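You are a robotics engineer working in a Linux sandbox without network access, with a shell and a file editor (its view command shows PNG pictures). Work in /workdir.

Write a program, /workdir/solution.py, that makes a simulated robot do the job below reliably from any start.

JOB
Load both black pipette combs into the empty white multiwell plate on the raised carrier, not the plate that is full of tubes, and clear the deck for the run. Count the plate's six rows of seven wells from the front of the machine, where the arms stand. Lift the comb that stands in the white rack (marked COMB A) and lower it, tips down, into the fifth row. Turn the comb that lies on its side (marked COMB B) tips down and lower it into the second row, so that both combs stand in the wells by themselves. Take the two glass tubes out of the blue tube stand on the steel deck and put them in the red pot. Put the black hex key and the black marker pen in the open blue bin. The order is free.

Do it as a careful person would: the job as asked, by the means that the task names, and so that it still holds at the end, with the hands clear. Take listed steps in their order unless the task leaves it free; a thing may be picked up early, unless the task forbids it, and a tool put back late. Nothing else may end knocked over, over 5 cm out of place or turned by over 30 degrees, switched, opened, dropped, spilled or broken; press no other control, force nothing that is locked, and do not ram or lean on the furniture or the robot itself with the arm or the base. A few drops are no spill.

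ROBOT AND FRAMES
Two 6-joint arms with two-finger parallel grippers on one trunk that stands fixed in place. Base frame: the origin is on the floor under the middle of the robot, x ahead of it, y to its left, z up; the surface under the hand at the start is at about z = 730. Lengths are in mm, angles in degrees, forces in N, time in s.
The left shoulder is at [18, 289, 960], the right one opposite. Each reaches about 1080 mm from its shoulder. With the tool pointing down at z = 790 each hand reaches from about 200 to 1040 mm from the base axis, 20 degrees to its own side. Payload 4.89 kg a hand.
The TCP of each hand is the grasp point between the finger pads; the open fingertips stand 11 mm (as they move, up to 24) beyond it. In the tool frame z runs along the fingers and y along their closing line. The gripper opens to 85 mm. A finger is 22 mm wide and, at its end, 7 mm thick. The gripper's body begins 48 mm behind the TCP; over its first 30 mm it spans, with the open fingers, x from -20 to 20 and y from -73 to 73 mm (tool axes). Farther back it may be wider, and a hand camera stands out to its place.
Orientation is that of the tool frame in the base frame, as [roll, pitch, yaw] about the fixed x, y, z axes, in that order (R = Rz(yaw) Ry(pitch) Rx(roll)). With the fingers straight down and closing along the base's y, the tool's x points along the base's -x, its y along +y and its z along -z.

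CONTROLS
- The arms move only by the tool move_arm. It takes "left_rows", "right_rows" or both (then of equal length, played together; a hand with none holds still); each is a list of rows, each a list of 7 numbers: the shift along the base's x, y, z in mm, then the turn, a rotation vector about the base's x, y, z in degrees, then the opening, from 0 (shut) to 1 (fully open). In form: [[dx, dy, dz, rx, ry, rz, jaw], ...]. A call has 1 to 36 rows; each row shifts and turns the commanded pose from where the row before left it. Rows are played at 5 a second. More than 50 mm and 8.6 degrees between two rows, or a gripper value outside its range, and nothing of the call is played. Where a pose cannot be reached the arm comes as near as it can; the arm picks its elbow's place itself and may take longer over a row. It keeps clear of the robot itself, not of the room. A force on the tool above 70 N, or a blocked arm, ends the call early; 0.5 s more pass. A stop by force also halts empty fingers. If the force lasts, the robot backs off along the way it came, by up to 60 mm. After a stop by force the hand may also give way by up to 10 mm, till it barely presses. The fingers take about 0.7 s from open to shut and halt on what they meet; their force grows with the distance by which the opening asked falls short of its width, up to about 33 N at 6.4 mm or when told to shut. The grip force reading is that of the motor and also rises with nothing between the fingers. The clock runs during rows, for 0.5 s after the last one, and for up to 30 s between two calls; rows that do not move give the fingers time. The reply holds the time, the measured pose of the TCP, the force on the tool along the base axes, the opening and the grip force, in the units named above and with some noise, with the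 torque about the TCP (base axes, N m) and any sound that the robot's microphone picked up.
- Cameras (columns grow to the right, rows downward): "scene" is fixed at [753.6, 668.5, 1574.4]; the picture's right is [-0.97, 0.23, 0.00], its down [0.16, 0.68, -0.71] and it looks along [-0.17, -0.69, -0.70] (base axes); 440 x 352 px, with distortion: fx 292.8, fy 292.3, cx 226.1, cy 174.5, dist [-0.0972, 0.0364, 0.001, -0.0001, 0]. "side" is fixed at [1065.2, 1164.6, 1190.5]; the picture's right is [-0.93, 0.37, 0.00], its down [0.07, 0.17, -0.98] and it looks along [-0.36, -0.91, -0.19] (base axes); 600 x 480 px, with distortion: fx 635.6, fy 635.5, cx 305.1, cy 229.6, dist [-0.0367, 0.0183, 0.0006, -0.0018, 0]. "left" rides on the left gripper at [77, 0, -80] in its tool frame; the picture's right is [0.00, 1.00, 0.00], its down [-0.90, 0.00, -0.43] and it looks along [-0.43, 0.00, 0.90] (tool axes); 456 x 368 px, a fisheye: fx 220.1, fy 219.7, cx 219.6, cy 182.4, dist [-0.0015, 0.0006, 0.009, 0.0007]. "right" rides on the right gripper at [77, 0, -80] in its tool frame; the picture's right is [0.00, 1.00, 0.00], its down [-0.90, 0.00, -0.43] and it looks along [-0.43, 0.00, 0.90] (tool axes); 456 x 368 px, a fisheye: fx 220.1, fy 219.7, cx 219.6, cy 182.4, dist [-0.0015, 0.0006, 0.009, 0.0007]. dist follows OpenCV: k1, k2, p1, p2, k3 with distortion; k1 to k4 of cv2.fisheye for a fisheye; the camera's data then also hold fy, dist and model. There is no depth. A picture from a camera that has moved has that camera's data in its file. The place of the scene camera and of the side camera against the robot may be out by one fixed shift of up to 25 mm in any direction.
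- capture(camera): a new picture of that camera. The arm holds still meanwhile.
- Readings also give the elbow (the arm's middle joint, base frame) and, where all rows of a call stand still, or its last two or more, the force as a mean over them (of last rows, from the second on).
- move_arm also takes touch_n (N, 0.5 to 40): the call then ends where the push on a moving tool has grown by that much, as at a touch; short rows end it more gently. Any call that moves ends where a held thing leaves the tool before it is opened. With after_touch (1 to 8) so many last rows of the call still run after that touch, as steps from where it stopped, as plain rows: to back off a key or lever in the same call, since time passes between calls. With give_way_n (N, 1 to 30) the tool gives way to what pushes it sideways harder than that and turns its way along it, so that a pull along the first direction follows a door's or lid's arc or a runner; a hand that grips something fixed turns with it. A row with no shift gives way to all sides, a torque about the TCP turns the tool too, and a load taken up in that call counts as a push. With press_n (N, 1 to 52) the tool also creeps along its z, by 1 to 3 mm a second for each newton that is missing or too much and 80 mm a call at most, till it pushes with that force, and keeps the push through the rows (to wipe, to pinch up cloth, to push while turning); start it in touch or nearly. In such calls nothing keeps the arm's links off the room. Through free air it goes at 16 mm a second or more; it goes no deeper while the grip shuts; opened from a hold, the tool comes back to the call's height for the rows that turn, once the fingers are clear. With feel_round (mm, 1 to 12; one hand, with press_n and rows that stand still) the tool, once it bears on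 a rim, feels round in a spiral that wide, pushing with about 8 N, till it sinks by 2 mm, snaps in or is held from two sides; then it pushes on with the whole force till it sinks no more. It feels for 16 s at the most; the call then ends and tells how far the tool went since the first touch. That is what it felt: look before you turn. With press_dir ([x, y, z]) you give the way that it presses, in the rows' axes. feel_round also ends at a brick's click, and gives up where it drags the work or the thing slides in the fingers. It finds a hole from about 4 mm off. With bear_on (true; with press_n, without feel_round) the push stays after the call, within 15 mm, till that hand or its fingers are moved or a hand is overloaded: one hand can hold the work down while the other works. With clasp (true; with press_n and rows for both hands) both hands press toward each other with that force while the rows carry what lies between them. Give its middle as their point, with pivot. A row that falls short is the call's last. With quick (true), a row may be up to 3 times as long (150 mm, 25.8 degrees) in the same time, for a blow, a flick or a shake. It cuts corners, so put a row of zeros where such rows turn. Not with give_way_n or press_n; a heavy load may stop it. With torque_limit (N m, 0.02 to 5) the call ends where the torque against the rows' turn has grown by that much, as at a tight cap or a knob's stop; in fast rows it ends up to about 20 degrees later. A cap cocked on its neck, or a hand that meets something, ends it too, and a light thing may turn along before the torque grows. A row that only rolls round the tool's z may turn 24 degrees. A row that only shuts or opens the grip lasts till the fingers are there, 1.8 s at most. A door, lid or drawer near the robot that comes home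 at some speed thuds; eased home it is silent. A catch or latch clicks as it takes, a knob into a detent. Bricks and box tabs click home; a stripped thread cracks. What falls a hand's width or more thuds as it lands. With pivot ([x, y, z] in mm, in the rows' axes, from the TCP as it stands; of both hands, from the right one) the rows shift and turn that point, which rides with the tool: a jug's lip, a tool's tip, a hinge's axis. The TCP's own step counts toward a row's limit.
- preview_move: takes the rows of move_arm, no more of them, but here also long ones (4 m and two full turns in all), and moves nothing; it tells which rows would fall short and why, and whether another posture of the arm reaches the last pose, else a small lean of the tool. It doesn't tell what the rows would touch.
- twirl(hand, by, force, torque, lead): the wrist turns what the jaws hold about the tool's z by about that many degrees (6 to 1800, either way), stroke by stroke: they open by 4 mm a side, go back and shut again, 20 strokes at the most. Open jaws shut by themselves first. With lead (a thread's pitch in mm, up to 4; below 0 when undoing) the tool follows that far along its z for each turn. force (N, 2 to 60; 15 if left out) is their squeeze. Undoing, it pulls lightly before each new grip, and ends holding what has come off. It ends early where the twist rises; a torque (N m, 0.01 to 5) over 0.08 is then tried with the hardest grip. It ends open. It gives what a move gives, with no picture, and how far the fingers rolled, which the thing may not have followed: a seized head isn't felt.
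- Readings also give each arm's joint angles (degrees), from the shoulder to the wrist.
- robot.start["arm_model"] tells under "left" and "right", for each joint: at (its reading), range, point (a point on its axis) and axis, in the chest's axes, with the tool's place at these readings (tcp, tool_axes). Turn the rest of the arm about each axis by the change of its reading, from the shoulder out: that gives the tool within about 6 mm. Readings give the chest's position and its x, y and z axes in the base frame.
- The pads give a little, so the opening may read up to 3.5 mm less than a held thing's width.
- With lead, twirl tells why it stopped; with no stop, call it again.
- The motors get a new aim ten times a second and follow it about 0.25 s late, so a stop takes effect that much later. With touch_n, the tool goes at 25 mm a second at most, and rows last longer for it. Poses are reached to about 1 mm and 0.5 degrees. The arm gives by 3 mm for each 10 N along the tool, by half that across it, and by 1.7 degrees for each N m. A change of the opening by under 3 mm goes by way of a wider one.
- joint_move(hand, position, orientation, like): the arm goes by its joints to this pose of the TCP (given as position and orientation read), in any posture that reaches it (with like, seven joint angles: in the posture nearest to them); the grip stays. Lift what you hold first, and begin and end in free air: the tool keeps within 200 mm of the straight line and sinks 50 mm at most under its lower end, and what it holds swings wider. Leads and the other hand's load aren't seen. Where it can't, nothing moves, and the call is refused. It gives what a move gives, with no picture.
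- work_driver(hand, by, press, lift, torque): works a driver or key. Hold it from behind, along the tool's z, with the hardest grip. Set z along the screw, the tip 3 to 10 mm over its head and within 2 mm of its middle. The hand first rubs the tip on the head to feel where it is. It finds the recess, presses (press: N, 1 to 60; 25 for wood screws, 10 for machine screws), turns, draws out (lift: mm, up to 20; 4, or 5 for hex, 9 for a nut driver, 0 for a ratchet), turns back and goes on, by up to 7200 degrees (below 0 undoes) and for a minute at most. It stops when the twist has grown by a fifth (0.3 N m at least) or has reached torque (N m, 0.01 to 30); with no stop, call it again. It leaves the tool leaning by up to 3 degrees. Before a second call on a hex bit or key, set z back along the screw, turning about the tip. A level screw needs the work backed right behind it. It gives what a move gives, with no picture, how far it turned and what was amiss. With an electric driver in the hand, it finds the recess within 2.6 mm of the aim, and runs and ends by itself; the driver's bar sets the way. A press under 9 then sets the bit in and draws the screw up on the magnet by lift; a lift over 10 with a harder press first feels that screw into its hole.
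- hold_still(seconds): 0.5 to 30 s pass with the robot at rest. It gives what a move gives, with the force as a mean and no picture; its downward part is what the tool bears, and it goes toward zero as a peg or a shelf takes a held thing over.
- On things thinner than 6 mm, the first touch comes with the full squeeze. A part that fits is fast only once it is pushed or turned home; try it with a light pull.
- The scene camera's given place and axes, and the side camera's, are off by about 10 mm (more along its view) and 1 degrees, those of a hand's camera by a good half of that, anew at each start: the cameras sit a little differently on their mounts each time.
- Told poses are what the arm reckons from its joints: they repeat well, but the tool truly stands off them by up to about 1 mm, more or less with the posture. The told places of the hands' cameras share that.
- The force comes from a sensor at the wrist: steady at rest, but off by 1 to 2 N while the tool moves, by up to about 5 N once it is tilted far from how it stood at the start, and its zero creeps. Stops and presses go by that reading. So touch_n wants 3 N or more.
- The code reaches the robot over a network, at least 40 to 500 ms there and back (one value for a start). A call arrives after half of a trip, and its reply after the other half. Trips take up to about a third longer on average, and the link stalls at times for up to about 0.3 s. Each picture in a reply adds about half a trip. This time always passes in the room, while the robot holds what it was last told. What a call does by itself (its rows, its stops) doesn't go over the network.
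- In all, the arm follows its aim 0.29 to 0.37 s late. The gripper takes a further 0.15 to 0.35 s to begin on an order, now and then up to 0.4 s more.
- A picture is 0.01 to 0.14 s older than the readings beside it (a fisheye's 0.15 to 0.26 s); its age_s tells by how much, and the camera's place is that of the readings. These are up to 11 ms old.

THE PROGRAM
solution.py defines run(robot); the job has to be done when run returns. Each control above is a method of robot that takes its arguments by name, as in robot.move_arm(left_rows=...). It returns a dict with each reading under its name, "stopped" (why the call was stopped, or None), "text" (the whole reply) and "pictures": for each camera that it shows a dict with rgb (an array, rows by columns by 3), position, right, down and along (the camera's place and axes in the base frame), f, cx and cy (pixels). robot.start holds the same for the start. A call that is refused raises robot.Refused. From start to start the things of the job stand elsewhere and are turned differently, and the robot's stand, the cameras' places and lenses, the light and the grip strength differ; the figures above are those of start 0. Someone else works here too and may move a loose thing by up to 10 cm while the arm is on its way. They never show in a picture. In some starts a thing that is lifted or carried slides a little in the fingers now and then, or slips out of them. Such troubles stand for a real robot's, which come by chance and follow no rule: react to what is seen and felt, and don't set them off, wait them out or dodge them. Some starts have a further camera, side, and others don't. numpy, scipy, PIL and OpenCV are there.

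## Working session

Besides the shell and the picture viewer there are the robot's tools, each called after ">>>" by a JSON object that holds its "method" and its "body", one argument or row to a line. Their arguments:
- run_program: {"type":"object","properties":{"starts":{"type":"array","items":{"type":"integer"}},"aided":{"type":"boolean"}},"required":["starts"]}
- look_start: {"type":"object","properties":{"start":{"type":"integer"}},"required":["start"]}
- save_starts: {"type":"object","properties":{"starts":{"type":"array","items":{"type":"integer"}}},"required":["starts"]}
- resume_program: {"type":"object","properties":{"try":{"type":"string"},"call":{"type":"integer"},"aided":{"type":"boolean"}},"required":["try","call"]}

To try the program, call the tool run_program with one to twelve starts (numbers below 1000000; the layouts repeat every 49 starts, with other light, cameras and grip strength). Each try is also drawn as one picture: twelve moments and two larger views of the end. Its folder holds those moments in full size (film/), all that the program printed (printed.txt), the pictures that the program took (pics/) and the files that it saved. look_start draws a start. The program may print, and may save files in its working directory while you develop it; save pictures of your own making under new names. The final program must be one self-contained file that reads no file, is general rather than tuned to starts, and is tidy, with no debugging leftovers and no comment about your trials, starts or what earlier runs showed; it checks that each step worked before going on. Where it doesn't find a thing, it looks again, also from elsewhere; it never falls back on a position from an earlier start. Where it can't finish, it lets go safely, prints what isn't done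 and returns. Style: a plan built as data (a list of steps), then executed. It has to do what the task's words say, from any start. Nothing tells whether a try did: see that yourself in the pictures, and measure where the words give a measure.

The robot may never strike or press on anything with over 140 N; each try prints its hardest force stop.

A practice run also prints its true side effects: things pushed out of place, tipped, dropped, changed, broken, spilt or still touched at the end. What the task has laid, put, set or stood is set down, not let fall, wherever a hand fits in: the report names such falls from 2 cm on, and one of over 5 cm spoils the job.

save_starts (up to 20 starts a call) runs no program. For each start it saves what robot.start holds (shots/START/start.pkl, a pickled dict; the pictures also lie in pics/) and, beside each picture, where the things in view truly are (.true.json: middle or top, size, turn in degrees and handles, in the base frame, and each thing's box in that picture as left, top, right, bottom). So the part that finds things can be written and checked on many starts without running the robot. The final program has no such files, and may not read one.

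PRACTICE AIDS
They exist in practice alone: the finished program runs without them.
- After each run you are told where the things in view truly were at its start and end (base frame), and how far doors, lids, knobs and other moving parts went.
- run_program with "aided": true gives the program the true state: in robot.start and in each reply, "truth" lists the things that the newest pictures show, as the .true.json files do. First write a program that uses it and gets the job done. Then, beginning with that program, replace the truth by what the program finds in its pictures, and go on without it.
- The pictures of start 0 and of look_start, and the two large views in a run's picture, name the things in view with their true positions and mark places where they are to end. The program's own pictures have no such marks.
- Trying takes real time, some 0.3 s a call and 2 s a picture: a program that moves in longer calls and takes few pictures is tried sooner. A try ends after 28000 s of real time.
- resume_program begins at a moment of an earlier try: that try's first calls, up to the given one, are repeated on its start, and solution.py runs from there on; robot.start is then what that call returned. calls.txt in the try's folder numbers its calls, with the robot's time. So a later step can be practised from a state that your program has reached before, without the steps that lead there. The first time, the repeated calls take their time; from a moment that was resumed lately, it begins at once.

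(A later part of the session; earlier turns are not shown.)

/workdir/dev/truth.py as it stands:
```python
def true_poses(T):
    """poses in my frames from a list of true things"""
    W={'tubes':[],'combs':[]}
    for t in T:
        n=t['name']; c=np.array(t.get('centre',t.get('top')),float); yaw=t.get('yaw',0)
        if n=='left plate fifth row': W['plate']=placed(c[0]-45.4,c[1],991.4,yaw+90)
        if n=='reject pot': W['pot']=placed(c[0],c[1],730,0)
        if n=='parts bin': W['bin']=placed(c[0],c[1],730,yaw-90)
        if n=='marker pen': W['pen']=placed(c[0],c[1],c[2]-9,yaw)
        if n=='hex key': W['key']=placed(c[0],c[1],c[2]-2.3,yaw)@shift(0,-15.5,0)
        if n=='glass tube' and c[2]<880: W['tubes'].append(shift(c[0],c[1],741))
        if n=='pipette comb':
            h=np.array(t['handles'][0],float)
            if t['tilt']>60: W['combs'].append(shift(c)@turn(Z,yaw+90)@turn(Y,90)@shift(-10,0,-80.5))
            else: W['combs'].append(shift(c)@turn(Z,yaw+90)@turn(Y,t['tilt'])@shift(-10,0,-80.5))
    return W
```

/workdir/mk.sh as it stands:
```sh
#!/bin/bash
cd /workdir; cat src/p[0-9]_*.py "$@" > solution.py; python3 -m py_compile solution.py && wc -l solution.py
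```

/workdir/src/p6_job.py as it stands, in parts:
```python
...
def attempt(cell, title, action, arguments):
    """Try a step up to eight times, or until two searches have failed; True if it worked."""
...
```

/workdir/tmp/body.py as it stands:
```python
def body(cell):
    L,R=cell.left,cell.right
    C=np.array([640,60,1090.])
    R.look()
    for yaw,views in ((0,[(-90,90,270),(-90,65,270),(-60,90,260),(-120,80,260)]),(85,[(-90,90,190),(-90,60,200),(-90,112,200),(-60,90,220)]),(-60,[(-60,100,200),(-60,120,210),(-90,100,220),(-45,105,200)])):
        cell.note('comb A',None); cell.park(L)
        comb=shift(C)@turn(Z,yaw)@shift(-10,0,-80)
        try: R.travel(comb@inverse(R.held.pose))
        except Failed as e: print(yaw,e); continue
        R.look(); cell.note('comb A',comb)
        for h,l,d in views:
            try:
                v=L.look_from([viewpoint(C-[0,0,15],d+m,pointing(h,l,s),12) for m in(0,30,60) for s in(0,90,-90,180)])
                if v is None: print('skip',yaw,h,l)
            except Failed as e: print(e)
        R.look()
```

```bash
cd /workdir && cat dev/resume.py dev/spy.py dev/tr.sh; cat runs/024_start52/printed.txt | tail -20
```

```text
"""python3 dev/resume.py RUN PIC body.py : builds solution.py that rebuilds the cell as at that picture and runs body(cell)"""
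import sys,pickle,base64,subprocess,glob,numpy as np
run,k,body=sys.argv[1],int(sys.argv[2]),sys.argv[3]
d=pickle.load(open(f'/workdir/runs/{run}/log.pkl','rb')); e=d['log'][k]
def plain(x):
    if isinstance(x,np.ndarray): return x.tolist()
    if isinstance(x,dict): return {k:plain(v) for k,v in x.items()}
    if isinstance(x,(list,tuple)): return [plain(v) for v in x]
    if isinstance(x,np.generic): return x.item()
    return x
S=plain(dict(start={k:v for k,v in d['start'].items() if k in('arm_model','chest position')},state={k:v for k,v in e['state'].items() if k!='text'},**{k:e[k] for k in('poses','plate','rack','mounts','held')}))
src=''.join(open(f).read() for f in sorted(glob.glob('/workdir/src/p[0-9]_*.py')))
src+=f'''
_S={S!r}
def run(robot):
    robot.start={{**_S['start'],**_S['state'],**robot.start}}; robot.last=robot.start
    cell=Cell(robot); A=np.array
    cell.plate,cell.rack=A(_S['plate']),A(_S['rack'])
    for k in('unseen deck','unseen machine'): cell.obstacles.pop(k,None)
    cell.obstacles.update({{n:[Obstacle(cell.plate,*b) for b in bs] for n,bs in MACHINE.items()}}); cell.obstacles['rack']=[Obstacle(cell.rack,*RACK)]
    for n,p in _S['poses'].items(): cell.note(n,None if p is None else A(p))
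    for a in(cell.left,cell.right):
        a.mount=A(_S['mounts'][a.side]); a.opening=min(a.gap,85.)
        if a.side in _S['held']:
            n,p=_S['held'][a.side]; a.held=Held(n,A(p),a.gap,[a.pose,a.pose]); a.opening=0.0 if n!='tube' else 18.5
    body(cell)
'''+open(body).read()+open('/workdir/dev/spy.py').read()
open('/workdir/solution.py','w').write(src); print('call',e['call'])


# ======================= development logging =======================
import pickle, time as _time, traceback as _tb, inspect as _insp
LOG, TRACE = [], []
def _where():
    skip = ('_where', 'capture', 'move_arm', '_play', 'follow', '<lambda>', '<listcomp>', '<genexpr>', 'run', '_run', 'spied', 'look', 'look_from')
    f, names = _insp.currentframe(), []
    while f is not None and f.f_code.co_name != '_run' and len(names) < 12:
        if f.f_code.co_name == 'run': break
        if f.f_code.co_name not in skip: names.append(f.f_code.co_name)
        f = f.f_back
    return '/'.join(names[::-1])
def _r(v, n=1): return np.round(np.array(v, float), n).tolist()
def _p(pose): return f"{_r(pose[:3,3])} yaw{bearing(pose[:3,0]):.1f} z{_r(pose[:3,2],3)}"
class Spy:
    def __init__(s, robot):
        s.r, s.start, s.last, s.Refused, s.n, s.truth, s.cell = robot, robot.start, robot.start, robot.Refused, 0, robot.start.get('truth'), None
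    def move_arm(s, **k):
        side = 'left' if 'left_rows' in k else 'right'
        s.n += 1
        s.last = o = s.r.move_arm(**k)
        TRACE.append(f"{s.n} t{o['time']:.0f} {side[0]} {_where()} n{len(k[side+'_rows'])} -> {_r(o[side+'_position'])} F{_r(o[side+'_contact_force'])} T{_r(o[side+'_wrist_torque'],2)} gap{o[side+'_finger_gap']} g{o[side+'_grasp_force']}" + (f" STOP {o['stopped'][:70]}" if o['stopped'] else '') + ''.join(f" {key}={o[key]}" for key in o if 'sound' in key or 'hear' in key) + ''.join(' !!' + l[:130] for l in o['text'].splitlines() if 'out of reach' in l or 'short' in l))
        return o
    def hold_still(s, **k):
        s.n += 1
        s.last = o = s.r.hold_still(**k)
        TRACE.append(f"{s.n} t{o['time']:.0f} hold {_where()} L{_r(o['left_contact_force'])} R{_r(o['right_contact_force'])}")
        return o
    def capture(s, camera):
        s.n += 1
        o = s.r.capture(camera=camera)
        s.truth = o.get('truth')
        c = s.cell
        LOG.append(dict(cam=camera, pic=o['pictures'][camera], state={k: v for k, v in s.last.items() if k not in ('pictures', 'arm_model', 'truth')},
                        truth=o.get('truth'), tag=_where(), call=s.n, poses=dict(c.poses), plate=c.plate, rack=c.rack,
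                        mounts=dict(left=c.left.mount, right=c.right.mount), held={a.side: (a.held.name, a.held.pose.copy()) for a in (c.left, c.right) if a.held}))
        TRACE.append(f"{s.n} PIC{len(LOG)-1} {camera} {_where()}")
        return o
_TRUE = {'comb A': 'pipette comb', 'comb B': 'pipette comb', 'tube': 'glass tube', 'pot': 'reject pot', 'bin': 'parts bin', 'pen': 'marker pen', 'key': 'hex key'}
_MID = {'comb A': (10, 0, 80.5), 'comb B': (10, 0, 80.5), 'tube': (0, 0, 46), 'pot': (0, 0, 43), 'bin': (0, 0, 62.5), 'pen': (0, 0, 9), 'key': (0, 15.5, 2.5)}
def _err(name, pose):
    T = [t for t in (SPY.truth or []) if t['name'] == _TRUE.get(name)]
    if not T or pose is None: return ''
    c = apply(pose, _MID[name]); t = min(T, key=lambda t: np.linalg.norm(c - t['centre']))
    s = f" ERR{_r(c - t['centre'])} tyaw{t['yaw']} tilt{t['tilt']}/{angle_between(pose[:3,2],Z):.1f}"
    if name.startswith('comb'): s += f" dyaw{(bearing(pose[:3,1])-t['yaw']+90)%180-90:.1f} H{_r(apply(pose,(HANDLE_X,0,140))-t['handles'][0])}"
    return s
def _wrap(owner, name, show):
    plain = owner[name] if isinstance(owner, dict) else getattr(owner, name)
    def spied(*a, **k):
        t = _time.process_time(); out = plain(*a, **k)
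        if name == 'standing' and 'in_rack' in _where(): return out
        TRACE.append(f"      {name}: {show(out, *a)} cpu{_time.process_time()-t:.1f}"); return out
    if isinstance(owner, dict): owner[name] = spied
    else: setattr(owner, name, spied)
_name = lambda th: [n for n in THINGS if THINGS[n] is th][0]
_wrap(Cell, 'note', lambda o, c, n, p: f"{n} {None if p is None else _p(p)}{_err(n, p)}")
_wrap(Thing, 'spot', lambda o, th, *a: f"{_name(th)} {o[0]:.2f}")
_wrap(Cell, 'standing', lambda o, c, n, *a: f"{n} {o[0]:.2f} {_p(o[1])}{_err(n, o[1])}")
_wrap(Grid, 'calibrate', lambda o, *a: f"{_p(o[0])} {_r(o[1],2)}")
_wrap(globals(), 'fit_tube', lambda o, *a: f"{o[0]:.2f}{_err('tube', o[1])}")
_wrap(globals(), 'measure_held_comb', lambda o, a, *r: f"{_p(a.pose @ a.held.pose)}{_err(a.held.name, a.pose @ a.held.pose)}")
_wrap(globals(), 'one_more_in_pot', lambda o, c, a: f"{o} {c.glass_in_pot:.3f}")
_wrap(globals(), 'lying_tubes', lambda o, *a: ' '.join(f"{s:.2f}{_r(apply(p, TUBE.middle),0)}" for s, p in o[:3]))
_wrap(Cell, 'in_rack', lambda o, c, n, *a: f"{n} {o[0]:.2f} {_p(o[1])}{_err(n, o[1])}")
_wrap(Cell, 'across_rack', lambda o, c, n, *a: f"{n} {o[0]:.2f} {_p(o[1])}{_err(n, o[1])}")
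_wrap(Cell, 'accept', lambda o, c, n, sc, *a: f'{n} {sc:.2f} {o}')
_score = Shape.score
def _scored(sh, views, pose):
    v = _score(sh, views, pose)
    if False: TRACE.append(f"        score {v:.2f}")
    return v
Shape.score = _scored
_print = print
def print(*a):
    TRACE.append('## ' + ' '.join(map(str, a)))
    if not str(a[0]).startswith('done:'): _print(f"[{SPY.n}]", *a)
_init = Cell.__init__
def _cellinit(c, robot): _init(c, robot); robot.cell = c
Cell.__init__ = _cellinit
_run = run
def run(robot):
    global SPY
    SPY = Spy(robot)
    try: _run(SPY)
    except Exception: _print(_tb.format_exc()[-900:])
    finally:
        pickle.dump(dict(log=LOG, start={k: v for k, v in robot.start.items()}), open('log.pkl', 'wb'))
        open('trace.txt', 'w').write('\n'.join(TRACE) + '\n')
#!/bin/bash
# tr.sh RUN FROM TO : trace between call numbers
awk -v a=$2 -v b=$3 '/^[0-9]+ /{n=$1} n>=a && n<=b' /workdir/runs/$1/trace.txt | sed 's/load_comb\///; s/stopped in row/row/; s/ cpu0\.0//; s/(right hand)//; s/(left hand)//; s/the force on the tool changed by as.*/touch/; s/z\[-\?0\.0, -\?0\.0, 1\.0\]//; s/, / /g' | cut -c1-${4:-190}
[108] hex key into the bin: the key slipped out of the fingers
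[172] comb B into the second row: the comb B slipped out of the fingers
[178] comb B into the second row: no way to take comb B as it lies
[180] comb B into the second row: no way to take comb B as it lies
[182] comb B into the second row: no way to take comb B as it lies
[184] comb B into the second row: no way to take comb B as it lies
[186] comb B into the second row: no way to take comb B as it lies
[188] comb B into the second row: no way to take comb B as it lies
[190] comb B into the second row: no way to take comb B as it lies
[194] not done: comb B into the second row
```

```bash
cd /workdir && cat dev/mock.py dev/m5.py dev/lib.py
```

```text
from lib import *
import lib, json
exec(open('/workdir/dev/truth.py').read())
class Mock:
    class Refused(Exception): pass
    def __init__(s,st):
        s.start=st; s.r={k:v for k,v in st.items()}; s.ch={k:Chain(st,k) for k in('left','right')}; s.block={'left':0,'right':0}; s.t=0; s.n=0; s.pics=0
    def move_arm(s,left_rows=None,right_rows=None,**k):
        side='left' if left_rows else 'right'; rows=left_rows or right_rows; ch=s.ch[side]
        r=dict(s.r); q=np.array(r[side+'_joint angles'],float); P=toolpose(r,side)
        for row in rows:
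            if np.linalg.norm(row[:3])>50 or np.linalg.norm(row[3:6])>8.6: raise s.Refused(str(row))
            Q=turn(row[3:6])@P; Q[:3,3]=P[:3,3]+row[:3]; P=Q
            j=ch.solve(P,q[ch.used])
            if j is None: print('   MOCK unreachable',side,P[:3,3]); break
            q[ch.used]=j; s.t+=.2
        s.t+=.8; s.n+=1
        P=ch.forward(q[ch.used])[0]
        r[side+'_position']=P[:3,3]; r[side+'_orientation']=Rotation.from_matrix(P[:3,:3]).as_euler('xyz',degrees=True); r[side+'_joint angles']=q
        r[side+'_finger_gap']=max(rows[-1][6]*85,s.block[side]); r['stopped']=None; s.r=r; return r
def one(n,edit=None):
    st=pickle.load(open(f'shots/{n}/start.pkl','rb')); T={}
    for f in glob.glob(f'shots/{n}/pics/*.true.json'):
        d=json.load(open(f)); d=d if isinstance(d,list) else d.get('things',d)
        for t in d: T[(t['name'],tuple(t.get('centre',t.get('top'))))]=t
    W=true_poses(T.values())
    if 'plate' not in W or any(k not in W for k in('pot','bin','pen','key')): print(n,'incomplete',list(W)); return
    off=shift(W['plate'][:3,3]-[880.6,-183,991.4])
    W['rack']=off@placed(702,340,774,0); W['stand']=off@placed(650,-310,730,0)
    W['comb A']=off@shift(632.6,340,735.8)@turn(Y,5.3); W['comb B']=off@shift(915,91,751)@turn(Z,8)@turn(Y,90)@shift(-10,0,-80.5)
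    W['tubes']=[W['stand']@shift(0,0,11),W['stand']@shift(0,72,11)]
    if edit: edit(W)
    if os.environ.get('W'): print({k:(W[k][:2,3].round(),round(bearing(W[k][:3,0]))) for k in('pen','key','bin','pot','stand')})
    m=Mock(st); notes=[]
    class V: covers=[]
    def look(a): m.pics+=1; v=V(); v.eye=apply(a.pose,LENS); return v
    Arm.look=look
    Grid.find=lambda g,v:W['plate' if g is WELLS else 'rack']
    def cal(g,vs): notes.append(f'cal{len(vs)}'); return W['plate' if g is WELLS else 'rack'],np.zeros(6)
    Grid.calibrate=cal
    Cell.lying=lambda c,name,vs:(1,W[name]) if not(name.startswith('comb') and tilt(W[name])<45) else (0,None)
    Cell.in_rack=lambda c,name,v:(1,W[name]) if tilt(W[name])<45 else (0,None)
    Cell.across_rack=lambda c,name,v:(0,None)
    Cell.confirm=lambda c,name,v:c.accept(name,1,W[name])
    Cell.standing=lambda c,name,v,g:(1,W[name])
    lib.fit_tube=lambda c,v,g:max([(float(apart(g,t)[0]<9),t) for t in W['tubes']]+[(0,g)],key=lambda x:x[0])
    lib.lies_in_bin=lambda c,nm:c.look_at(c.use(c.right),apply(c.poses['bin'],(0,0,5)),280) is not None
    lib.find_lying_tube=lambda c,a:W['lying']
    def omp(c,a):
        c.tubes_in_pot+=1; return c.look_at(a,apply(c.poses['pot'],(0,0,80)),190) is not None
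    lib.one_more_in_pot=omp
    lib.measure_held_comb=lambda a:None
    def tk(c,a,name,w,sq):
        m.block[a.side]=w-.5
        notes.append(f"{a.side[0].upper()}{name}:lean{angle_between(a.pose[:3,2],-Z):.0f},room{a.clearance(a.joints,ignore=('deck',name)):.0f}")
        if name=='tube': W['tubes']=[t for t in W['tubes'] if apart(t,c.poses['tube'])[0]>5]
        TK(c,a,name,w,sq)
    def lg(c,a,sp,away):
        nm=a.held.name; W[nm]=a.pose@a.held.pose; m.block[a.side]=0
        notes.append(f">{a.clearance(a.joints,load=np.zeros((0,3)),ignore=('deck',)):.0f}")
        if nm=='tube': notes.append(f'h{W[nm][2,3]-735:.0f}t{tilt(W[nm]):.0f}')
        if nm.startswith('comb'): notes.append(str((apply(W[nm],COMB.middle)-off[:3,3])[:2].round())+(f'{bearing(W[nm][:3,2]):.0f}' if tilt(W[nm])>45 else f'f{bearing(W[nm][:3,0]):.0f}'))
        LG(c,a,sp,away)
    def feel(a,goal,force=4,speed=4):
        FE(a,lifted(goal,6) if force==3.5 else lifted(goal,8) if force==6 else lifted(goal,5) if force==4 else goal,force,speed); return force<7 or force==10
    Arm.feel=feel
    lib.take,lib.let_go=tk,lg
    out=[]; lib.print=lambda *a:out.append(' '.join(map(str,a)))
    t=time.time()
    try: lib.run(m)
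    except Failed as e: out.append('CRASH '+str(e))
    print(n,W['plate'][:2,3].round(),f'{m.t:.0f}s {m.n}c {m.pics}p cpu{time.time()-t:.0f}',' '.join(notes).replace('lean','').replace('room','').replace('cal8 cal8','').replace('Rtube:0,19 >7 ','T ').replace('comb ',''),list(dict.fromkeys(o for o in out if not o.startswith(('done','not done')) and o!='the job is done'))[:4],flush=True)
_att=lib.attempt
def _once(c,t,a,g):
    try: a(c,*g); return True
    except Failed as e: lib.print(t,e); return False
lib.attempt=_once
TK,LG,FE=lib.take,lib.let_go,Arm.feel
if __name__=='__main__':
    for n in sys.argv[1:]: one(int(n))
from mock import *
def free(W,th,p):
    obs=[Obstacle(W['rack'],*RACK)]+[Obstacle(W['plate'],*b) for n,bs in MACHINE.items() for b in bs if n!='under the conveyor']
    for n in('bin','pot','stand'): obs+=[Obstacle(W[n],*b) for b in THINGS[n].bulk]
    return min(o.distance(apply(p,th.points)).min() for o in obs)>1
PLAN0=list(lib.PLAN); mode=sys.argv[1]
for seed in map(int,sys.argv[2:]):
    rng=np.random.default_rng(seed)
    def edit(W):
        for _ in range(999):
            name='comb '+mode; k=int(rng.random()<.25); r=COMB.rests[k]
            yaw=(rng.normal()*25+(25 if mode=='B' else 0)+180*k) if rng.random()<.6 else rng.uniform(-180,180)
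            c=W['plate'][:2,3]+([rng.uniform(-150,200),rng.uniform(150,420)] if mode=='B' else [rng.uniform(-350,120),rng.uniform(100,600)])
            p=turn(Z,yaw)@r.attitude; p=shift(c-apply(p,COMB.middle)[:2],DECK-COMB.lowest(p))@p
            if free(W,COMB,p) and (mode=='B' or np.linalg.norm(c-apply(W['comb B'],COMB.middle)[:2])>200):
                W[name]=p; print(seed,name,'down' if k else 'up',c.round(),round(bearing(p[:3,2])),end=' | '); return
    lib.PLAN[:]=[s for s in PLAN0 if s[3] or 'into' in s[0] and 'comb' in s[0]]
    one(seed%49,edit)
import pickle, glob, sys, os, time
import numpy as np, cv2
np.set_printoptions(suppress=True, precision=2, linewidth=170)
for _f in sorted(glob.glob('/workdir/src/p[0-9]_*.py')):
    exec(compile(open(_f).read(), _f, 'exec'))
def toolpose(state, side):
    p=shift(state[f'{side}_position']); p[:3,:3]=Rotation.from_euler('xyz',state[f'{side}_orientation'],degrees=True).as_matrix(); return p
def loadlog(run):
    d=pickle.load(open(f'/workdir/runs/{run}/log.pkl','rb'))
    if isinstance(d,dict): return d['log'],d.get('start')
    return d,None
def mkview(e,mount=None):
    s=e['state']; c=e['cam']
    return View(e['pic'],np.zeros(6) if mount is None else np.array(mount,float),toolpose(s,c),s[f'{c}_finger_gap'])
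def montage(ims,out,cols=3):
    h=max(i.shape[0] for i in ims);w=max(i.shape[1] for i in ims)
    M=np.zeros(((len(ims)+cols-1)//cols*h,cols*w,3),np.uint8)
    for k,i in enumerate(ims):
        r,c=divmod(k,cols)
        if i.ndim==2: i=np.dstack([i]*3)
        M[r*h:r*h+i.shape[0],c*w:c*w+i.shape[1]]=i
    cv2.imwrite(out,M[:,:,::-1])
def big(view,sc=2):
    return cv2.resize(view.rgb.astype(np.uint8),None,fx=sc,fy=sc,interpolation=cv2.INTER_CUBIC)
def dots(im,px,sc=2,col=(255,0,0),r=1):
    for p in np.reshape(px,(-1,2)):
        if np.isfinite(p).all() and np.abs(p).max()<2000: cv2.circle(im,(int(((p[0]+.5)*sc-.5)*8),int(((p[1]+.5)*sc-.5)*8)),int(r*8),col,-1,cv2.LINE_AA,3)
    return im
COL={(0,-1):(255,60,60),(0,1):(60,160,255),(0,0):(0,255,0),(1,1):(255,255,0),(2,1):(255,255,0),(3,1):(255,200,0)}
def overlay(view,shape,pose,sc=3,thin=.5,crop=True,im=None,r=.8,margin=20):
    im=big(view,sc) if im is None else im
    rows=shape.edges(view,pose,4*thin)[0]; px=view.project(apply(pose,rows[:,:3]))
    for p,q in zip(px,rows): dots(im,p,sc,COL[(int(q[6]),int(q[7]))],r)
    if crop and len(px):
        a=np.maximum(px.min(0)-margin,0).astype(int)*sc; b=(px.max(0)+margin).astype(int)*sc
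        im=im[a[1]:b[1],a[0]:b[0]]
    return im
def oldviews(run,M):
    log,_=loadlog(run); out=[]
    for e in log:
        if 'cam' not in e or e['cam'] not in M: out.append(None); continue
        if 'pic' not in e: e['pic']=e['pictures'][e['cam']]
        v=mkview(e,M[e['cam']]); v.tag=e['tag']; v.truth=e['truth']; out.append(v)
    return out
M0={'right':[3.59,5.83,16.66,-0.09,0.36,0.06],'left':[5.98,3.26,8.49,0.28,0.6,0.26]}
def ortho(v,P,ar,br,sc=5,step=10):
    a=np.arange(ar[0],ar[1],1/sc); b=np.arange(br[0],br[1],1/sc)
    A,B=np.meshgrid(a,b); im=cv2.remap(v.rgb,v.project(apply(P,np.dstack([A,B,A*0]))).astype(np.float32),None,cv2.INTER_CUBIC).clip(0,255).astype(np.uint8)
    ov=im.copy()
    for x in range(int(np.ceil(ar[0]/step))*step,int(ar[1]),step):
        c=int(round((x-ar[0])*sc)); cv2.line(ov,(c,0),(c,9999),(0,255,0),1)
        for i in (im,ov): cv2.putText(i,str(x),(c-8,10),0,.35,(255,255,0),1)
    for y in range(int(np.ceil(br[0]/step))*step,int(br[1]),step):
        c=int(round((y-br[0])*sc)); cv2.line(ov,(0,c),(9999,c),(0,255,0),1)
        for i in (im,ov): cv2.putText(i,str(y),(0,c+4),0,.35,(255,255,0),1)
    return cv2.addWeighted(im,.8,ov,.2,0)
def closeness(S,views,pose,sig=.8):
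    t=0;n=0
    for v in views:
        rows=S.edges(v,pose)[0]; m,w=S._misses(v,pose,rows,2.5)
        t+=(w*np.exp(-.5*(m/sig)**2)).sum(); n+=rows[:,8].sum()
    return t/max(n,1)
def tune(make,P,groups,steps=(1.5,.7,.3),only=None,sig=.8):
    """groups: list of [views,pose,spread,pivot]"""
    def cost(P):
        S=make(**P); return sum(closeness(S,g[0],g[1],sig)*len(g[0]) for g in groups)/sum(len(g[0]) for g in groups)
    for st in steps:
        S=make(**P)
        for g in groups: g[1]=S.refine(g[0],g[1],g[2],g[1]@shift(g[3]))
        best=cost(P)
        for k in (only or P):
            for d in (st,-st):
                moved_=False
                while True:
                    Q=dict(P); Q[k]=round(P[k]+d,2); c=cost(Q)
                    if c>best+1e-5: best,P,moved_=c,Q,True
                    else: break
                if moved_: break
        print(st,round(best,3),flush=True)
    print(P); return P
def views_of(run,M=None):
    log,_=loadlog(run); M=M or log[-1]['mounts']; out=[]
    for e in log:
        v=mkview(e,M[e['cam']]); v.tag=e['tag']; v.truth=e['truth']; v.e=e; out.append(v)
    return out
def truths(v,name): return [t for t in (v.truth or []) if t['name']==name]
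def save(im,name='tmp/a.png'): cv2.imwrite('/workdir/'+name,im[:,:,::-1])
def recal(run):
    V=views_of(run); M={}; G={}
    for g,k,s in((WELLS,'find_plate/_cal','right'),(RACK_HOLES,'find_rack/_cal','left')):
        G[s],M[s]=g.calibrate([v for v in V if v.tag.startswith(k)])
    V=views_of(run,M); return V,M,G
def comb_true(t):
    return shift(t['centre'])@turn(Z,t['yaw']+90)@turn(Y,t['tilt'])@shift(-10,0,-80.5)
class FakeRobot:
    def __init__(s,start): s.start=start
def cell_at(run,k):
    log,start=loadlog(run); e=log[k]
    if 'arm_model' not in start: start=loadlog('013_start4')[1]
    c=Cell(FakeRobot({**start,**e['state']})); c.plate,c.rack=e['plate'],e['rack']
    for n in('unseen deck','unseen machine'): c.obstacles.pop(n,None)
    c.obstacles.update({n:[Obstacle(c.plate,*b) for b in bs] for n,bs in MACHINE.items()}); c.obstacles['rack']=[Obstacle(c.rack,*RACK)]
    for n,p in e['poses'].items(): c.note(n,p)
    for a in (c.left,c.right): a.mount=e['mounts'][a.side]
    return c
```

```bash
cd /workdir && cat > tmp/body_b.py <<'E'
def body(cell):
    cell.lost['comb B']=np.array([950.,100,750])
    attempt(cell,'B',load_comb,('comb B',2))
E
python3 dev/resume.py 024_start52 53 tmp/body_b.py; dev/tr.sh 024_start52 165 180
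```

```text
call 178
165 t456 l attempt/take_lying/approach/travel n15 -> [926.2 166.2 860.8] F[-0.5 -0.5 0.2] T[0.03 -0.06 0.06] gap40.0 g0.1
166 PIC50 left attempt/take_lying/approach
      note: comb B [841.9 50.4 762.8] yaw-162.9 z[0.604 0.797 -0.003] ERR[-0.5 -0.5 1.5] tyaw-37.0 tilt90/90.2 dyaw-0.2 H[-0.6 -1.1 0.8]
      accept: comb B 0.52 True
167 t458 l attempt/take_lying/close_in/line n5 -> [926.6 166.4 810.6] F[0.2 -0.1 0.8] T[-0.01 0.01 0.01] gap40.0 g0.1
168 t461 l attempt/take_lying/close_in/feel n10 -> [926.7 166.2 761.0] F[0.3 -0.6 0.5] T[0.08 0.03 0.03] gap40.0 g0.1
169 t463 l attempt/take_lying/take/grip/stay n3 -> [926.6 166.3 760.9] F[-0.2 0.0 2.7] T[0.11 0.35 -0.03] gap24.4 g39.4
      note: comb B None
170 t471 l attempt/take_lying/carry n36 -> [881.5 106.3 993.2] F[-1.7 1.6 -7.4] T[0.14 -0.37 -0.33] gap24.4 g38.6
171 PIC51 left attempt/seat/measure_held_comb
      measure_held_comb: [881.0 102.6 850.5] yaw53.3 z[0.017 0.005 1.0] ERR[0.3 0.0 -0.2] tyaw-37.0 tilt1/1.0 dyaw0.3 H[0.2 0.6 -0.8] cpu2.1
172 t478 l attempt/seat/travel n23 -> [821.7 -59.3 1259.3] F[-0.7 1.8 -3.1] T[-0.03 -0.43 -0.26] gap0.0 g31.4 STOP row 16 : the held thing left the tool; the comma heard=thud thud
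      note: comb B None
## comb B into the second row: the comb B slipped out of the fingers
173 t486 l attempt/locate/use/park/travel n35 -> [318.6 600.4 1180.8] F[0.6 -0.2 -0.3] T[0.01 0.07 0.02] gap0.0 g30.7
174 t493 r attempt/locate/look_at/travel n31 -> [800.3 -72.8 1076.7] F[-0.6 -0.8 0.2] T[0.13 -0.04 -0.02] gap44.8 g0.0
175 PIC52 right attempt/locate/look_at
      spot: comb A 0.39 cpu5.0
      spot: comb A 0.24 cpu7.9
      note: comb B [979.7 55.4 761.0] yaw-88.7 z[0.858 0.513 -0.0] ERR[0.8 -3.3 0.0] tyaw-57.0 tilt90/90.0 dyaw-2.1 H[1.8 -4.8 -0.5]
      accept: comb B 0.39 True
176 t513 r attempt/locate/look_closely/use/park/travel n29 -> [320.3 -600.2 1179.7] F[0.2 -0.6 0.6] T[0.09 0.1 0.02] gap44.8 g0.1
177 t521 l attempt/locate/look_closely/look_at/travel n35 -> [973.4 122.8 944.4] F[-0.1 1.2 -0.9] T[-0.21 -0.06 -0.09] gap0.0 g30.4
178 PIC53 left attempt/locate/look_closely/look_at
      note: comb B [978.8 56.4 763.3] yaw76.0 z[0.838 0.545 0.007] ERR[-1.7 0.4 2.9] tyaw-57.0 tilt90/89.6 dyaw0.0 H[-1.8 0.9 2.8]
      accept: comb B 0.52 True
## comb B into the second row: no way to take comb B as it lies
179 t526 l attempt/locate/look_closely/look_at/travel n5 -> [970.4 126.2 948.2] F[-0.9 0.4 -0.5] T[-0.07 -0.18 -0.02] gap0.0 g30.4
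180 PIC54 left attempt/locate/look_closely/look_at
      note: comb B [978.2 56.5 763.8] yaw74.6 z[0.839 0.544 0.01] ERR[-2.2 0.5 3.6] tyaw-57.0 tilt90/89.4 dyaw-0.0 H[-2.3 0.9 3.7]
      accept: comb B 0.51 True
## comb B into the second row: no way to take comb B as it lies
```

>>> {"method": "resume_program", "body": {
  "try": "024_start52",
  "call": 178,
  "aided": true
}}

```text
start 52: the program ran to its end; ended at 667 s after 53 calls; force stops 0; side effects: none; picture: runs/025_start52/film.png
truly, at the start (base frame, mm): pipette comb middle [650.0, 290.0, 815.0], turned -90.0 degrees; left plate fifth row top [926.0, -233.0, 964.0], turned -90.0 degrees; pipette comb middle [915.0, 41.0, 751.0], turned -82.0 degrees; left plate second row top [836.0, -233.0, 964.0], turned -90.0 degrees; glass tube middle [650.0, -286.0, 788.0], turned -90.0 degrees; reject pot middle [456.0, -597.0, 773.0], turned -160.0 degrees; glass tube middle [650.0, -358.0, 788.0], turned -90.0 degrees; hex key middle [570.0, -209.0, 732.0], turned 21.0 degrees; parts bin middle [454.0, 127.0, 792.0], turned 29.0 degrees; marker pen middle [391.0, -179.0, 739.0], turned 154.0 degrees
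truly, at the end (base frame, mm): pipette comb middle [944.0, -233.0, 1043.0], turned -90.0 degrees; left plate fifth row top [927.0, -233.0, 964.0], turned -90.0 degrees; pipette comb middle [853.0, -233.0, 1043.0], turned -90.0 degrees; left plate second row top [836.0, -233.0, 964.0], turned -90.0 degrees; glass tube middle [480.0, -599.0, 778.0], turned -118.0 degrees; reject pot middle [456.0, -597.0, 773.0], turned -160.0 degrees; glass tube middle [433.0, -598.0, 778.0], turned -119.0 degrees; hex key middle [426.0, 132.0, 736.0], turned 117.0 degrees; parts bin middle [454.0, 127.0, 792.0], turned 29.0 degrees; marker pen middle [459.0, 126.0, 743.0], turned 118.0 degrees; multiwell plate middle [882.0, -233.0, 990.0], turned -90.0 degrees; plate carrier middle [881.0, -359.0, 968.0], turned to -0.0 degrees (shut 0.0, open 180.0); glass tube middle [836.0, -400.0, 955.0], turned -90.0 degrees; glass tube middle [805.0, -400.0, 955.0], turned -90.0 degrees; glass tube middle [866.0, -400.0, 955.0], turned -90.0 degrees; glass tube middle [896.0, -400.0, 955.0], turned -90.0 degrees
truly, parts that move: spray bottle trigger turns from 0 (shut) to 20 (open) degrees: -0 at the start, -0 to -0 on the way, -0 at the end; plate carrier turns from 0 (shut) to 180 (open) degrees: 0 at the start, 0 to 0 on the way, -0 at the end; black feed screw turns from 0 (shut) to 360 (open) degrees: -0 at the start, -0 to -0 on the way, -0 at the end; reset button slides from 0 (shut) to 4 (open) mm: -0 at the start, -0 to -0 on the way, -0 at the end; feed button slides from 0 (shut) to 4 (open) mm: -0 at the start, -0 to -0 on the way, -0 at the end; main switch turns from 0 (shut) to 90 (open) degrees: 90 at the start, 90 to 90 on the way, 90 at the end; swap button slides from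 0 (shut) to 4 (open) mm: -0 at the start, -0 to -0 on the way, -0 at the end; lift column slides from 0 (shut) to 120 (open) mm: -0 at the start, -0 to -0 on the way, -0 at the end
[6] B: the fingers met something on the way
```

```bash
cd /workdir && dev/tr.sh 025_start52 0 60 200
```

```text
      note: comb A [926.6 -233.6 964.0] yaw-0.1 z[0.091 -0.001 0.996] ERR[-0.1 -0.7 0.3] tyaw-90.0 tilt7/5.2 dyaw-0.1 H[-2.3 -0.7 1.0]
      note: comb B [979.7 55.4 761.0] yaw-88.7 z[0.858 0.513 -0.0] ERR[0.8 -3.3 0.0] tyaw-57.0 tilt90/90.0 dyaw-2.1 H[1.8 -4.8 -0.5]
      note: bin [454.0 127.6 730.0] yaw-61.1  ERR[-0.0 0.6 0.5] tyaw29.0 tilt0/0.0
      note: pot [455.9 -597.5 730.0] yaw0.0  ERR[-0.1 -0.5 -0.0] tyaw-160.0 tilt0/0.0
      note: stand [649.8 -359.6 730.0] yaw-0.1 
      note: pen [458.0 125.5 735.0] yaw117.0  ERR[-1.0 -0.5 1.0] tyaw118.0 tilt18/0.0
      note: key [440.1 137.7 735.0] yaw117.4  ERR[0.4 -1.4 1.5] tyaw117.0 tilt0/0.0
      note: tube None
1 t524 l body/attempt/locate/look_closely/look_at/travel n5 -> [972.4 122.7 945.6] F[-0.3 0.7 -0.4] T[-0.13 -0.08 -0.03] gap0.0 g30.9
2 PIC0 left body/attempt/locate/look_closely/look_at
      note: comb B [980.5 56.5 761.0] yaw-125.6 z[0.84 0.542 -0.0] ERR[0.2 0.1 0.0] tyaw-57.0 tilt90/90.0 dyaw-0.2 H[0.2 0.3 -0.5]
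      accept: comb B 0.49 True
3 t531 l body/attempt/take_lying/slide_comb/approach/travel n12 -> [947.0 136.2 871.9] F[0.5 0.4 -0.6] T[-0.05 0.03 0.01] gap22.0 g0.1
4 PIC1 left body/attempt/take_lying/slide_comb/approach
      note: comb B [979.7 56.1 761.0] yaw-96.4 z[0.839 0.544 -0.0] ERR[-0.7 -0.1 0.0] tyaw-57.0 tilt90/90.0 dyaw-0.0 H[-0.8 0.2 -0.5]
      accept: comb B 0.51 True
5 t533 l body/attempt/take_lying/slide_comb/close_in/line n5 -> [955.2 141.0 822.1] F[0.1 0.2 -0.6] T[-0.06 -0.03 0.01] gap22.0 g0.1
6 t536 l body/attempt/take_lying/slide_comb/close_in/feel n10 -> [962.7 146.4 781.7] F[0.5 1.0 -1.4] T[-0.13 0.03 -0.03] gap22.0 g0.1 STOP row 10 : touch
## B: the fingers met something on the way
7 t538 l body/attempt/recover/grip/stay n3 -> [962.6 146.6 782.1] F[0.4 1.1 -0.8] T[-0.08 0.02 -0.02] gap30.0 g0.2
8 t540 l body/attempt/recover/line n9 -> [946.9 136.3 870.5] F[0.6 -0.2 -1.0] T[0.01 0.03 0.03] gap30.0 g0.1
9 t544 l body/attempt/locate/look_closely/look_at/travel n12 -> [971.0 125.9 944.7] F[-0.8 0.7 -0.6] T[-0.15 -0.16 -0.02] gap30.0 g0.0
10 PIC2 left body/attempt/locate/look_closely/look_at
      note: comb B [983.4 52.0 763.5] yaw126.7 z[0.83 0.558 -0.0] ERR[-0.8 -0.0 2.5] tyaw-56.0 tilt90/90.0 dyaw-0.1 H[-1.5 0.2 2.0]
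      accept: comb B 0.52 True
11 t551 l body/attempt/take_lying/slide_comb/approach/travel n12 -> [948.5 130.8 874.7] F[1.2 -0.1 -0.9] T[-0.02 0.12 0.05] gap22.0 g0.0
12 PIC3 left body/attempt/take_lying/slide_comb/approach
      note: comb B [983.0 51.5 762.9] yaw145.7 z[0.829 0.559 -0.002] ERR[-1.3 -0.5 1.8] tyaw-56.0 tilt90/90.1 dyaw-0.0 H[-2.0 -0.2 1.2]
      accept: comb B 0.52 True
13 t553 l body/attempt/take_lying/slide_comb/close_in/line n5 -> [956.8 136.3 825.0] F[0.1 0.7 -1.2] T[-0.12 -0.07 0.01] gap22.0 g0.0
14 t556 l body/attempt/take_lying/slide_comb/close_in/feel n11 -> [966.0 142.2 776.0] F[-1.7 1.7 -0.1] T[-0.09 -0.16 -0.03] gap21.6 g0.0
15 t558 l body/attempt/take_lying/slide_comb/take/grip/stay n3 -> [966.0 141.8 776.1] F[-1.3 0.6 2.1] T[0.07 -0.01 -0.07] gap14.4 g22.6
      note: comb B None
16 t563 l body/attempt/take_lying/slide_comb/slide/carry n20 -> [834.9 118.7 776.1] F[1.4 0.8 -0.4] T[0.02 0.01 -0.03] gap14.4 g22.8
      note: comb B [910.7 66.7 762.8] yaw-175.2 z[0.193 0.981 -0.002] ERR[-124.9 48.7 1.6] tyaw-56.0 tilt90/90.1 dyaw44.9 H[-163.5 74.1 1.0]
17 t564 l body/attempt/take_lying/slide_comb/slide/let_go/grip/stay n3 -> [835.0 118.6 776.2] F[1.3 -0.3 -1.0] T[0.03 0.05 0.04] gap22.0 g0.5
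18 t567 l body/attempt/take_lying/slide_comb/slide/let_go/line n8 -> [830.4 96.6 883.3] F[0.8 0.3 -1.4] T[-0.04 0.08 0.01] gap21.6 g0.1
19 t572 l body/attempt/locate/look_closely/look_at/travel n18 -> [889.3 159.2 959.7] F[-0.3 0.5 -1.0] T[-0.11 -0.09 -0.01] gap21.6 g0.1
20 PIC4 left body/attempt/locate/look_closely/look_at
      note: comb B [914.3 67.4 764.4] yaw-159.3 z[0.186 0.983 -0.004] ERR[-0.8 -1.6 3.1] tyaw-11.0 tilt90/90.2 dyaw0.3 H[-0.8 -1.1 2.4]
      accept: comb B 0.54 True
21 t578 l body/attempt/take_lying/slide_comb/approach/travel n17 -> [939.6 201.5 855.6] F[0.4 -0.1 -0.4] T[-0.03 0.03 0.01] gap44.8 g0.0
22 PIC5 left body/attempt/take_lying/slide_comb/approach
      note: comb B [915.5 68.1 762.8] yaw-112.2 z[0.183 0.983 -0.017] ERR[0.2 -0.9 0.5] tyaw-11.0 tilt90/91.0 dyaw0.4 H[0.1 -0.6 -1.0]
      accept: comb B 0.55 True
23 t581 l body/attempt/take_lying/slide_comb/close_in/line n5 -> [939.9 201.9 804.4] F[1.1 0.0 -0.3] T[-0.03 0.13 0.04] gap44.8 g0.1
24 t584 l body/attempt/take_lying/slide_comb/close_in/feel n11 -> [940.0 202.0 752.4] F[0.7 -0.2 0.2] T[0.01 0.07 0.02] gap44.8 g0.1
25 t586 l body/attempt/take_lying/slide_comb/take/grip/stay n3 -> [940.0 201.8 754.6] F[0.2 1.7 4.1] T[0.0 0.3 0.03] gap24.8 g39.0
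      note: comb B None
26 t590 l body/attempt/take_lying/slide_comb/slide/carry n15 -> [914.1 189.1 755.2] F[1.2 0.6 -3.8] T[-0.05 -0.1 0.05] gap24.8 g38.9
      note: comb B [825.9 85.5 761.1] yaw40.7 z[0.65 0.76 0.001] ERR[-51.7 -1.4 0.1] tyaw-11.0 tilt90/90.0 dyaw-29.6 H[-24.0 -14.2 -0.3]
27 t592 l body/attempt/take_lying/slide_comb/slide/let_go/grip/stay n3 -> [914.0 188.8 755.8] F[-0.4 0.1 -0.6] T[-0.06 -0.07 0.01] gap44.8 g0.0
28 t594 l body/attempt/take_lying/slide_comb/slide/let_go/line n8 -> [914.2 188.8 865.4] F[0.5 0.2 -0.2] T[-0.07 0.03 0.01] gap44.8 g0.0
29 t598 l body/attempt/locate/look_closely/look_at/travel n14 -> [884.0 147.3 962.4] F[0.3 0.2 0.4] T[-0.06 0.02 -0.01] gap44.8 g0.1
30 PIC6 left body/attempt/locate/look_closely/look_at
      note: comb B [825.5 85.5 762.2] yaw-101.0 z[0.654 0.756 -0.008] ERR[0.1 -0.7 0.6] tyaw-41.0 tilt90/90.4 dyaw0.1 H[0.0 -1.8 -0.3]
      accept: comb B 0.54 True
31 t603 l body/attempt/take_lying/approach/travel n14 -> [918.1 196.1 860.4] F[-0.2 -0.9 0.3] T[0.07 -0.05 0.03] gap40.0 g0.0
32 PIC7 left body/attempt/take_lying/approach
      note: comb B [825.6 85.8 762.5] yaw95.4 z[0.654 0.757 0.001] ERR[0.2 -0.3 1.6] tyaw-41.0 tilt90/90.0 dyaw0.2 H[0.1 -1.2 1.1]
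      accept: comb B 0.51 True
33 t605 l body/attempt/take_lying/close_in/line n5 -> [917.9 196.1 810.6] F[0.1 -0.1 0.7] T[0.02 0.0 0.01] gap40.0 g0.1
34 t608 l body/attempt/take_lying/close_in/feel n10 -> [917.7 196.0 763.0] F[-0.1 0.1 0.9] T[0.01 -0.04 0.04] gap40.0 g0.1
35 t610 l body/attempt/take_lying/take/grip/stay n3 -> [917.7 196.1 763.1] F[0.6 -0.3 0.6] T[-0.01 -0.3 0.11] gap24.4 g38.6
      note: comb B None
36 t618 l body/attempt/take_lying/carry n36 -> [867.1 136.9 993.8] F[-1.5 1.0 -6.9] T[0.06 -0.32 -0.25] gap24.4 g39.6
37 PIC8 left body/attempt/seat/measure_held_comb
      measure_held_comb: [869.0 134.2 850.9] yaw49.4 z[0.003 0.0 1.0] ERR[-0.2 -0.2 -0.6] tyaw-41.0 tilt1/0.2 dyaw0.4 H[-0.8 -0.2 -0.2] cpu2.5
38 t623 l body/attempt/seat/travel n8 -> [867.1 135.9 1143.9] F[-1.2 0.9 -6.5] T[0.05 -0.27 -0.23] gap24.4 g39.1
39 t627 l body/attempt/seat/travel n16 -> [797.7 -197.4 1249.8] F[-2.8 1.1 -5.5] T[-0.12 -0.19 -0.09] gap24.4 g38.1
40 t630 l body/attempt/seat/travel n8 -> [835.9 -229.7 1179.7] F[-3.6 1.6 -5.2] T[-0.11 -0.18 -0.12] gap24.4 g38.9
41 PIC9 left body/attempt/seat/measure_held_comb
      measure_held_comb: [835.0 -234.0 1037.0] yaw0.1 z[0.01 0.005 1.0] ERR[-0.1 0.5 0.4] tyaw-90.0 tilt1/0.7 dyaw0.1 H[-0.0 0.8 -0.2] cpu2.4
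42 t634 l body/attempt/seat/line n6 -> [834.0 -229.7 1164.2] F[-2.5 0.8 -5.2] T[-0.08 -0.15 -0.06] gap24.4 g38.8
43 PIC10 left body/attempt/seat/measure_held_comb
      measure_held_comb: [834.1 -233.7 1021.5] yaw-0.0 z[0.006 0.003 1.0] ERR[0.5 0.5 -0.0] tyaw-90.0 tilt0/0.4 dyaw-0.0 H[0.4 0.7 -0.6] cpu2.5
44 t638 l body/attempt/seat/line n5 -> [834.2 -229.7 1164.3] F[-2.9 0.8 -5.8] T[-0.1 -0.23 -0.01] gap24.4 g38.4
45 t640 l body/attempt/seat/trim n4 -> [834.6 -229.4 1164.9] F[-2.7 0.5 -5.4] T[-0.11 -0.18 -0.01] gap24.4 g38.6
46 t641 l body/attempt/seat/trim n4 -> [834.9 -229.4 1164.7] F[-2.8 1.0 -5.0] T[-0.11 -0.13 -0.08] gap24.4 g39.0
47 t647 l body/attempt/seat/feel n27 -> [834.2 -229.8 1106.6] F[-2.1 1.5 -2.6] T[-0.15 -0.19 -0.08] gap24.4 g39.0 STOP row 27 : touch
      note: comb B [835.9 -233.4 963.9] yaw-0.1 z[-0.005 -0.001 1.0] ERR[1.4 0.6 -57.5] tyaw-90.0 tilt0/0.3 dyaw-0.1 H[0.6 0.6 -58.0]
48 t649 l body/attempt/let_go/grip/stay n3 -> [834.3 -229.8 1106.6] F[-2.7 1.3 -0.4] T[-0.12 -0.2 -0.12] gap44.8 g0.1
49 t651 l body/attempt/let_go/line n6 -> [768.7 -216.1 1125.5] F[-2.5 1.3 -1.1] T[-0.1 -0.31 -0.13] gap44.8 g0.1
50 t660 l body/attempt/stands_in_row/use/park/travel n36 -> [378.2 623.1 1194.9] F[0.4 0.2 -0.3] T[-0.06 0.04 0.03] gap44.8 g0.2
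51 t661 l body/attempt/stands_in_row/use/park/travel n4 -> [319.3 599.6 1179.3] F[0.6 0.3 -0.5] T[-0.06 0.06 0.0] gap44.8 g0.0
52 t667 r body/attempt/stands_in_row/look_at/travel n26 -> [826.5 -234.9 1208.1] F[-0.5 -0.2 0.3] T[0.01 -0.02 0.0] gap44.8 g0.0
53 PIC11 right body/attempt/stands_in_row/look_at
      standing: comb B 0.46 [835.7 -233.6 963.6] yaw0.0 z[0.089 -0.002 0.996] ERR[-0.2 -0.8 -0.1] tyaw-90.0 tilt7/5.1 dyaw-0.0 H[-2.4 -0.9 0.6] cpu0.4
      standing: comb B 0.18 [837.8 -233.0 963.9] yaw179.9 z[-0.234 0.001 0.972] ERR[-43.7 0.1 -3.2] tyaw-90.0 tilt7/13.5 dyaw-0.1 H[-77.9 0.1 -4.8] cpu0.3
      note: comb B [835.7 -233.6 963.6] yaw0.0 z[0.089 -0.002 0.996] ERR[-0.2 -0.8 -0.1] tyaw-90.0 tilt7/5.1 dyaw-0.0 H[-2.4 -0.9 0.6]
      accept: comb B 0.46 True
## done: B
```

```bash
cd /workdir && ./mk.sh dev/spy.py && (nohup sh -c 'timeout 900 python3 dev/mock.py 10 14 35; for s in $(seq 1 30); do timeout 400 python3 dev/m5.py A $s || echo TIMEOUT $s; done' > tmp/mA.txt 2>&1 &)
```

```text
2042 solution.py
```

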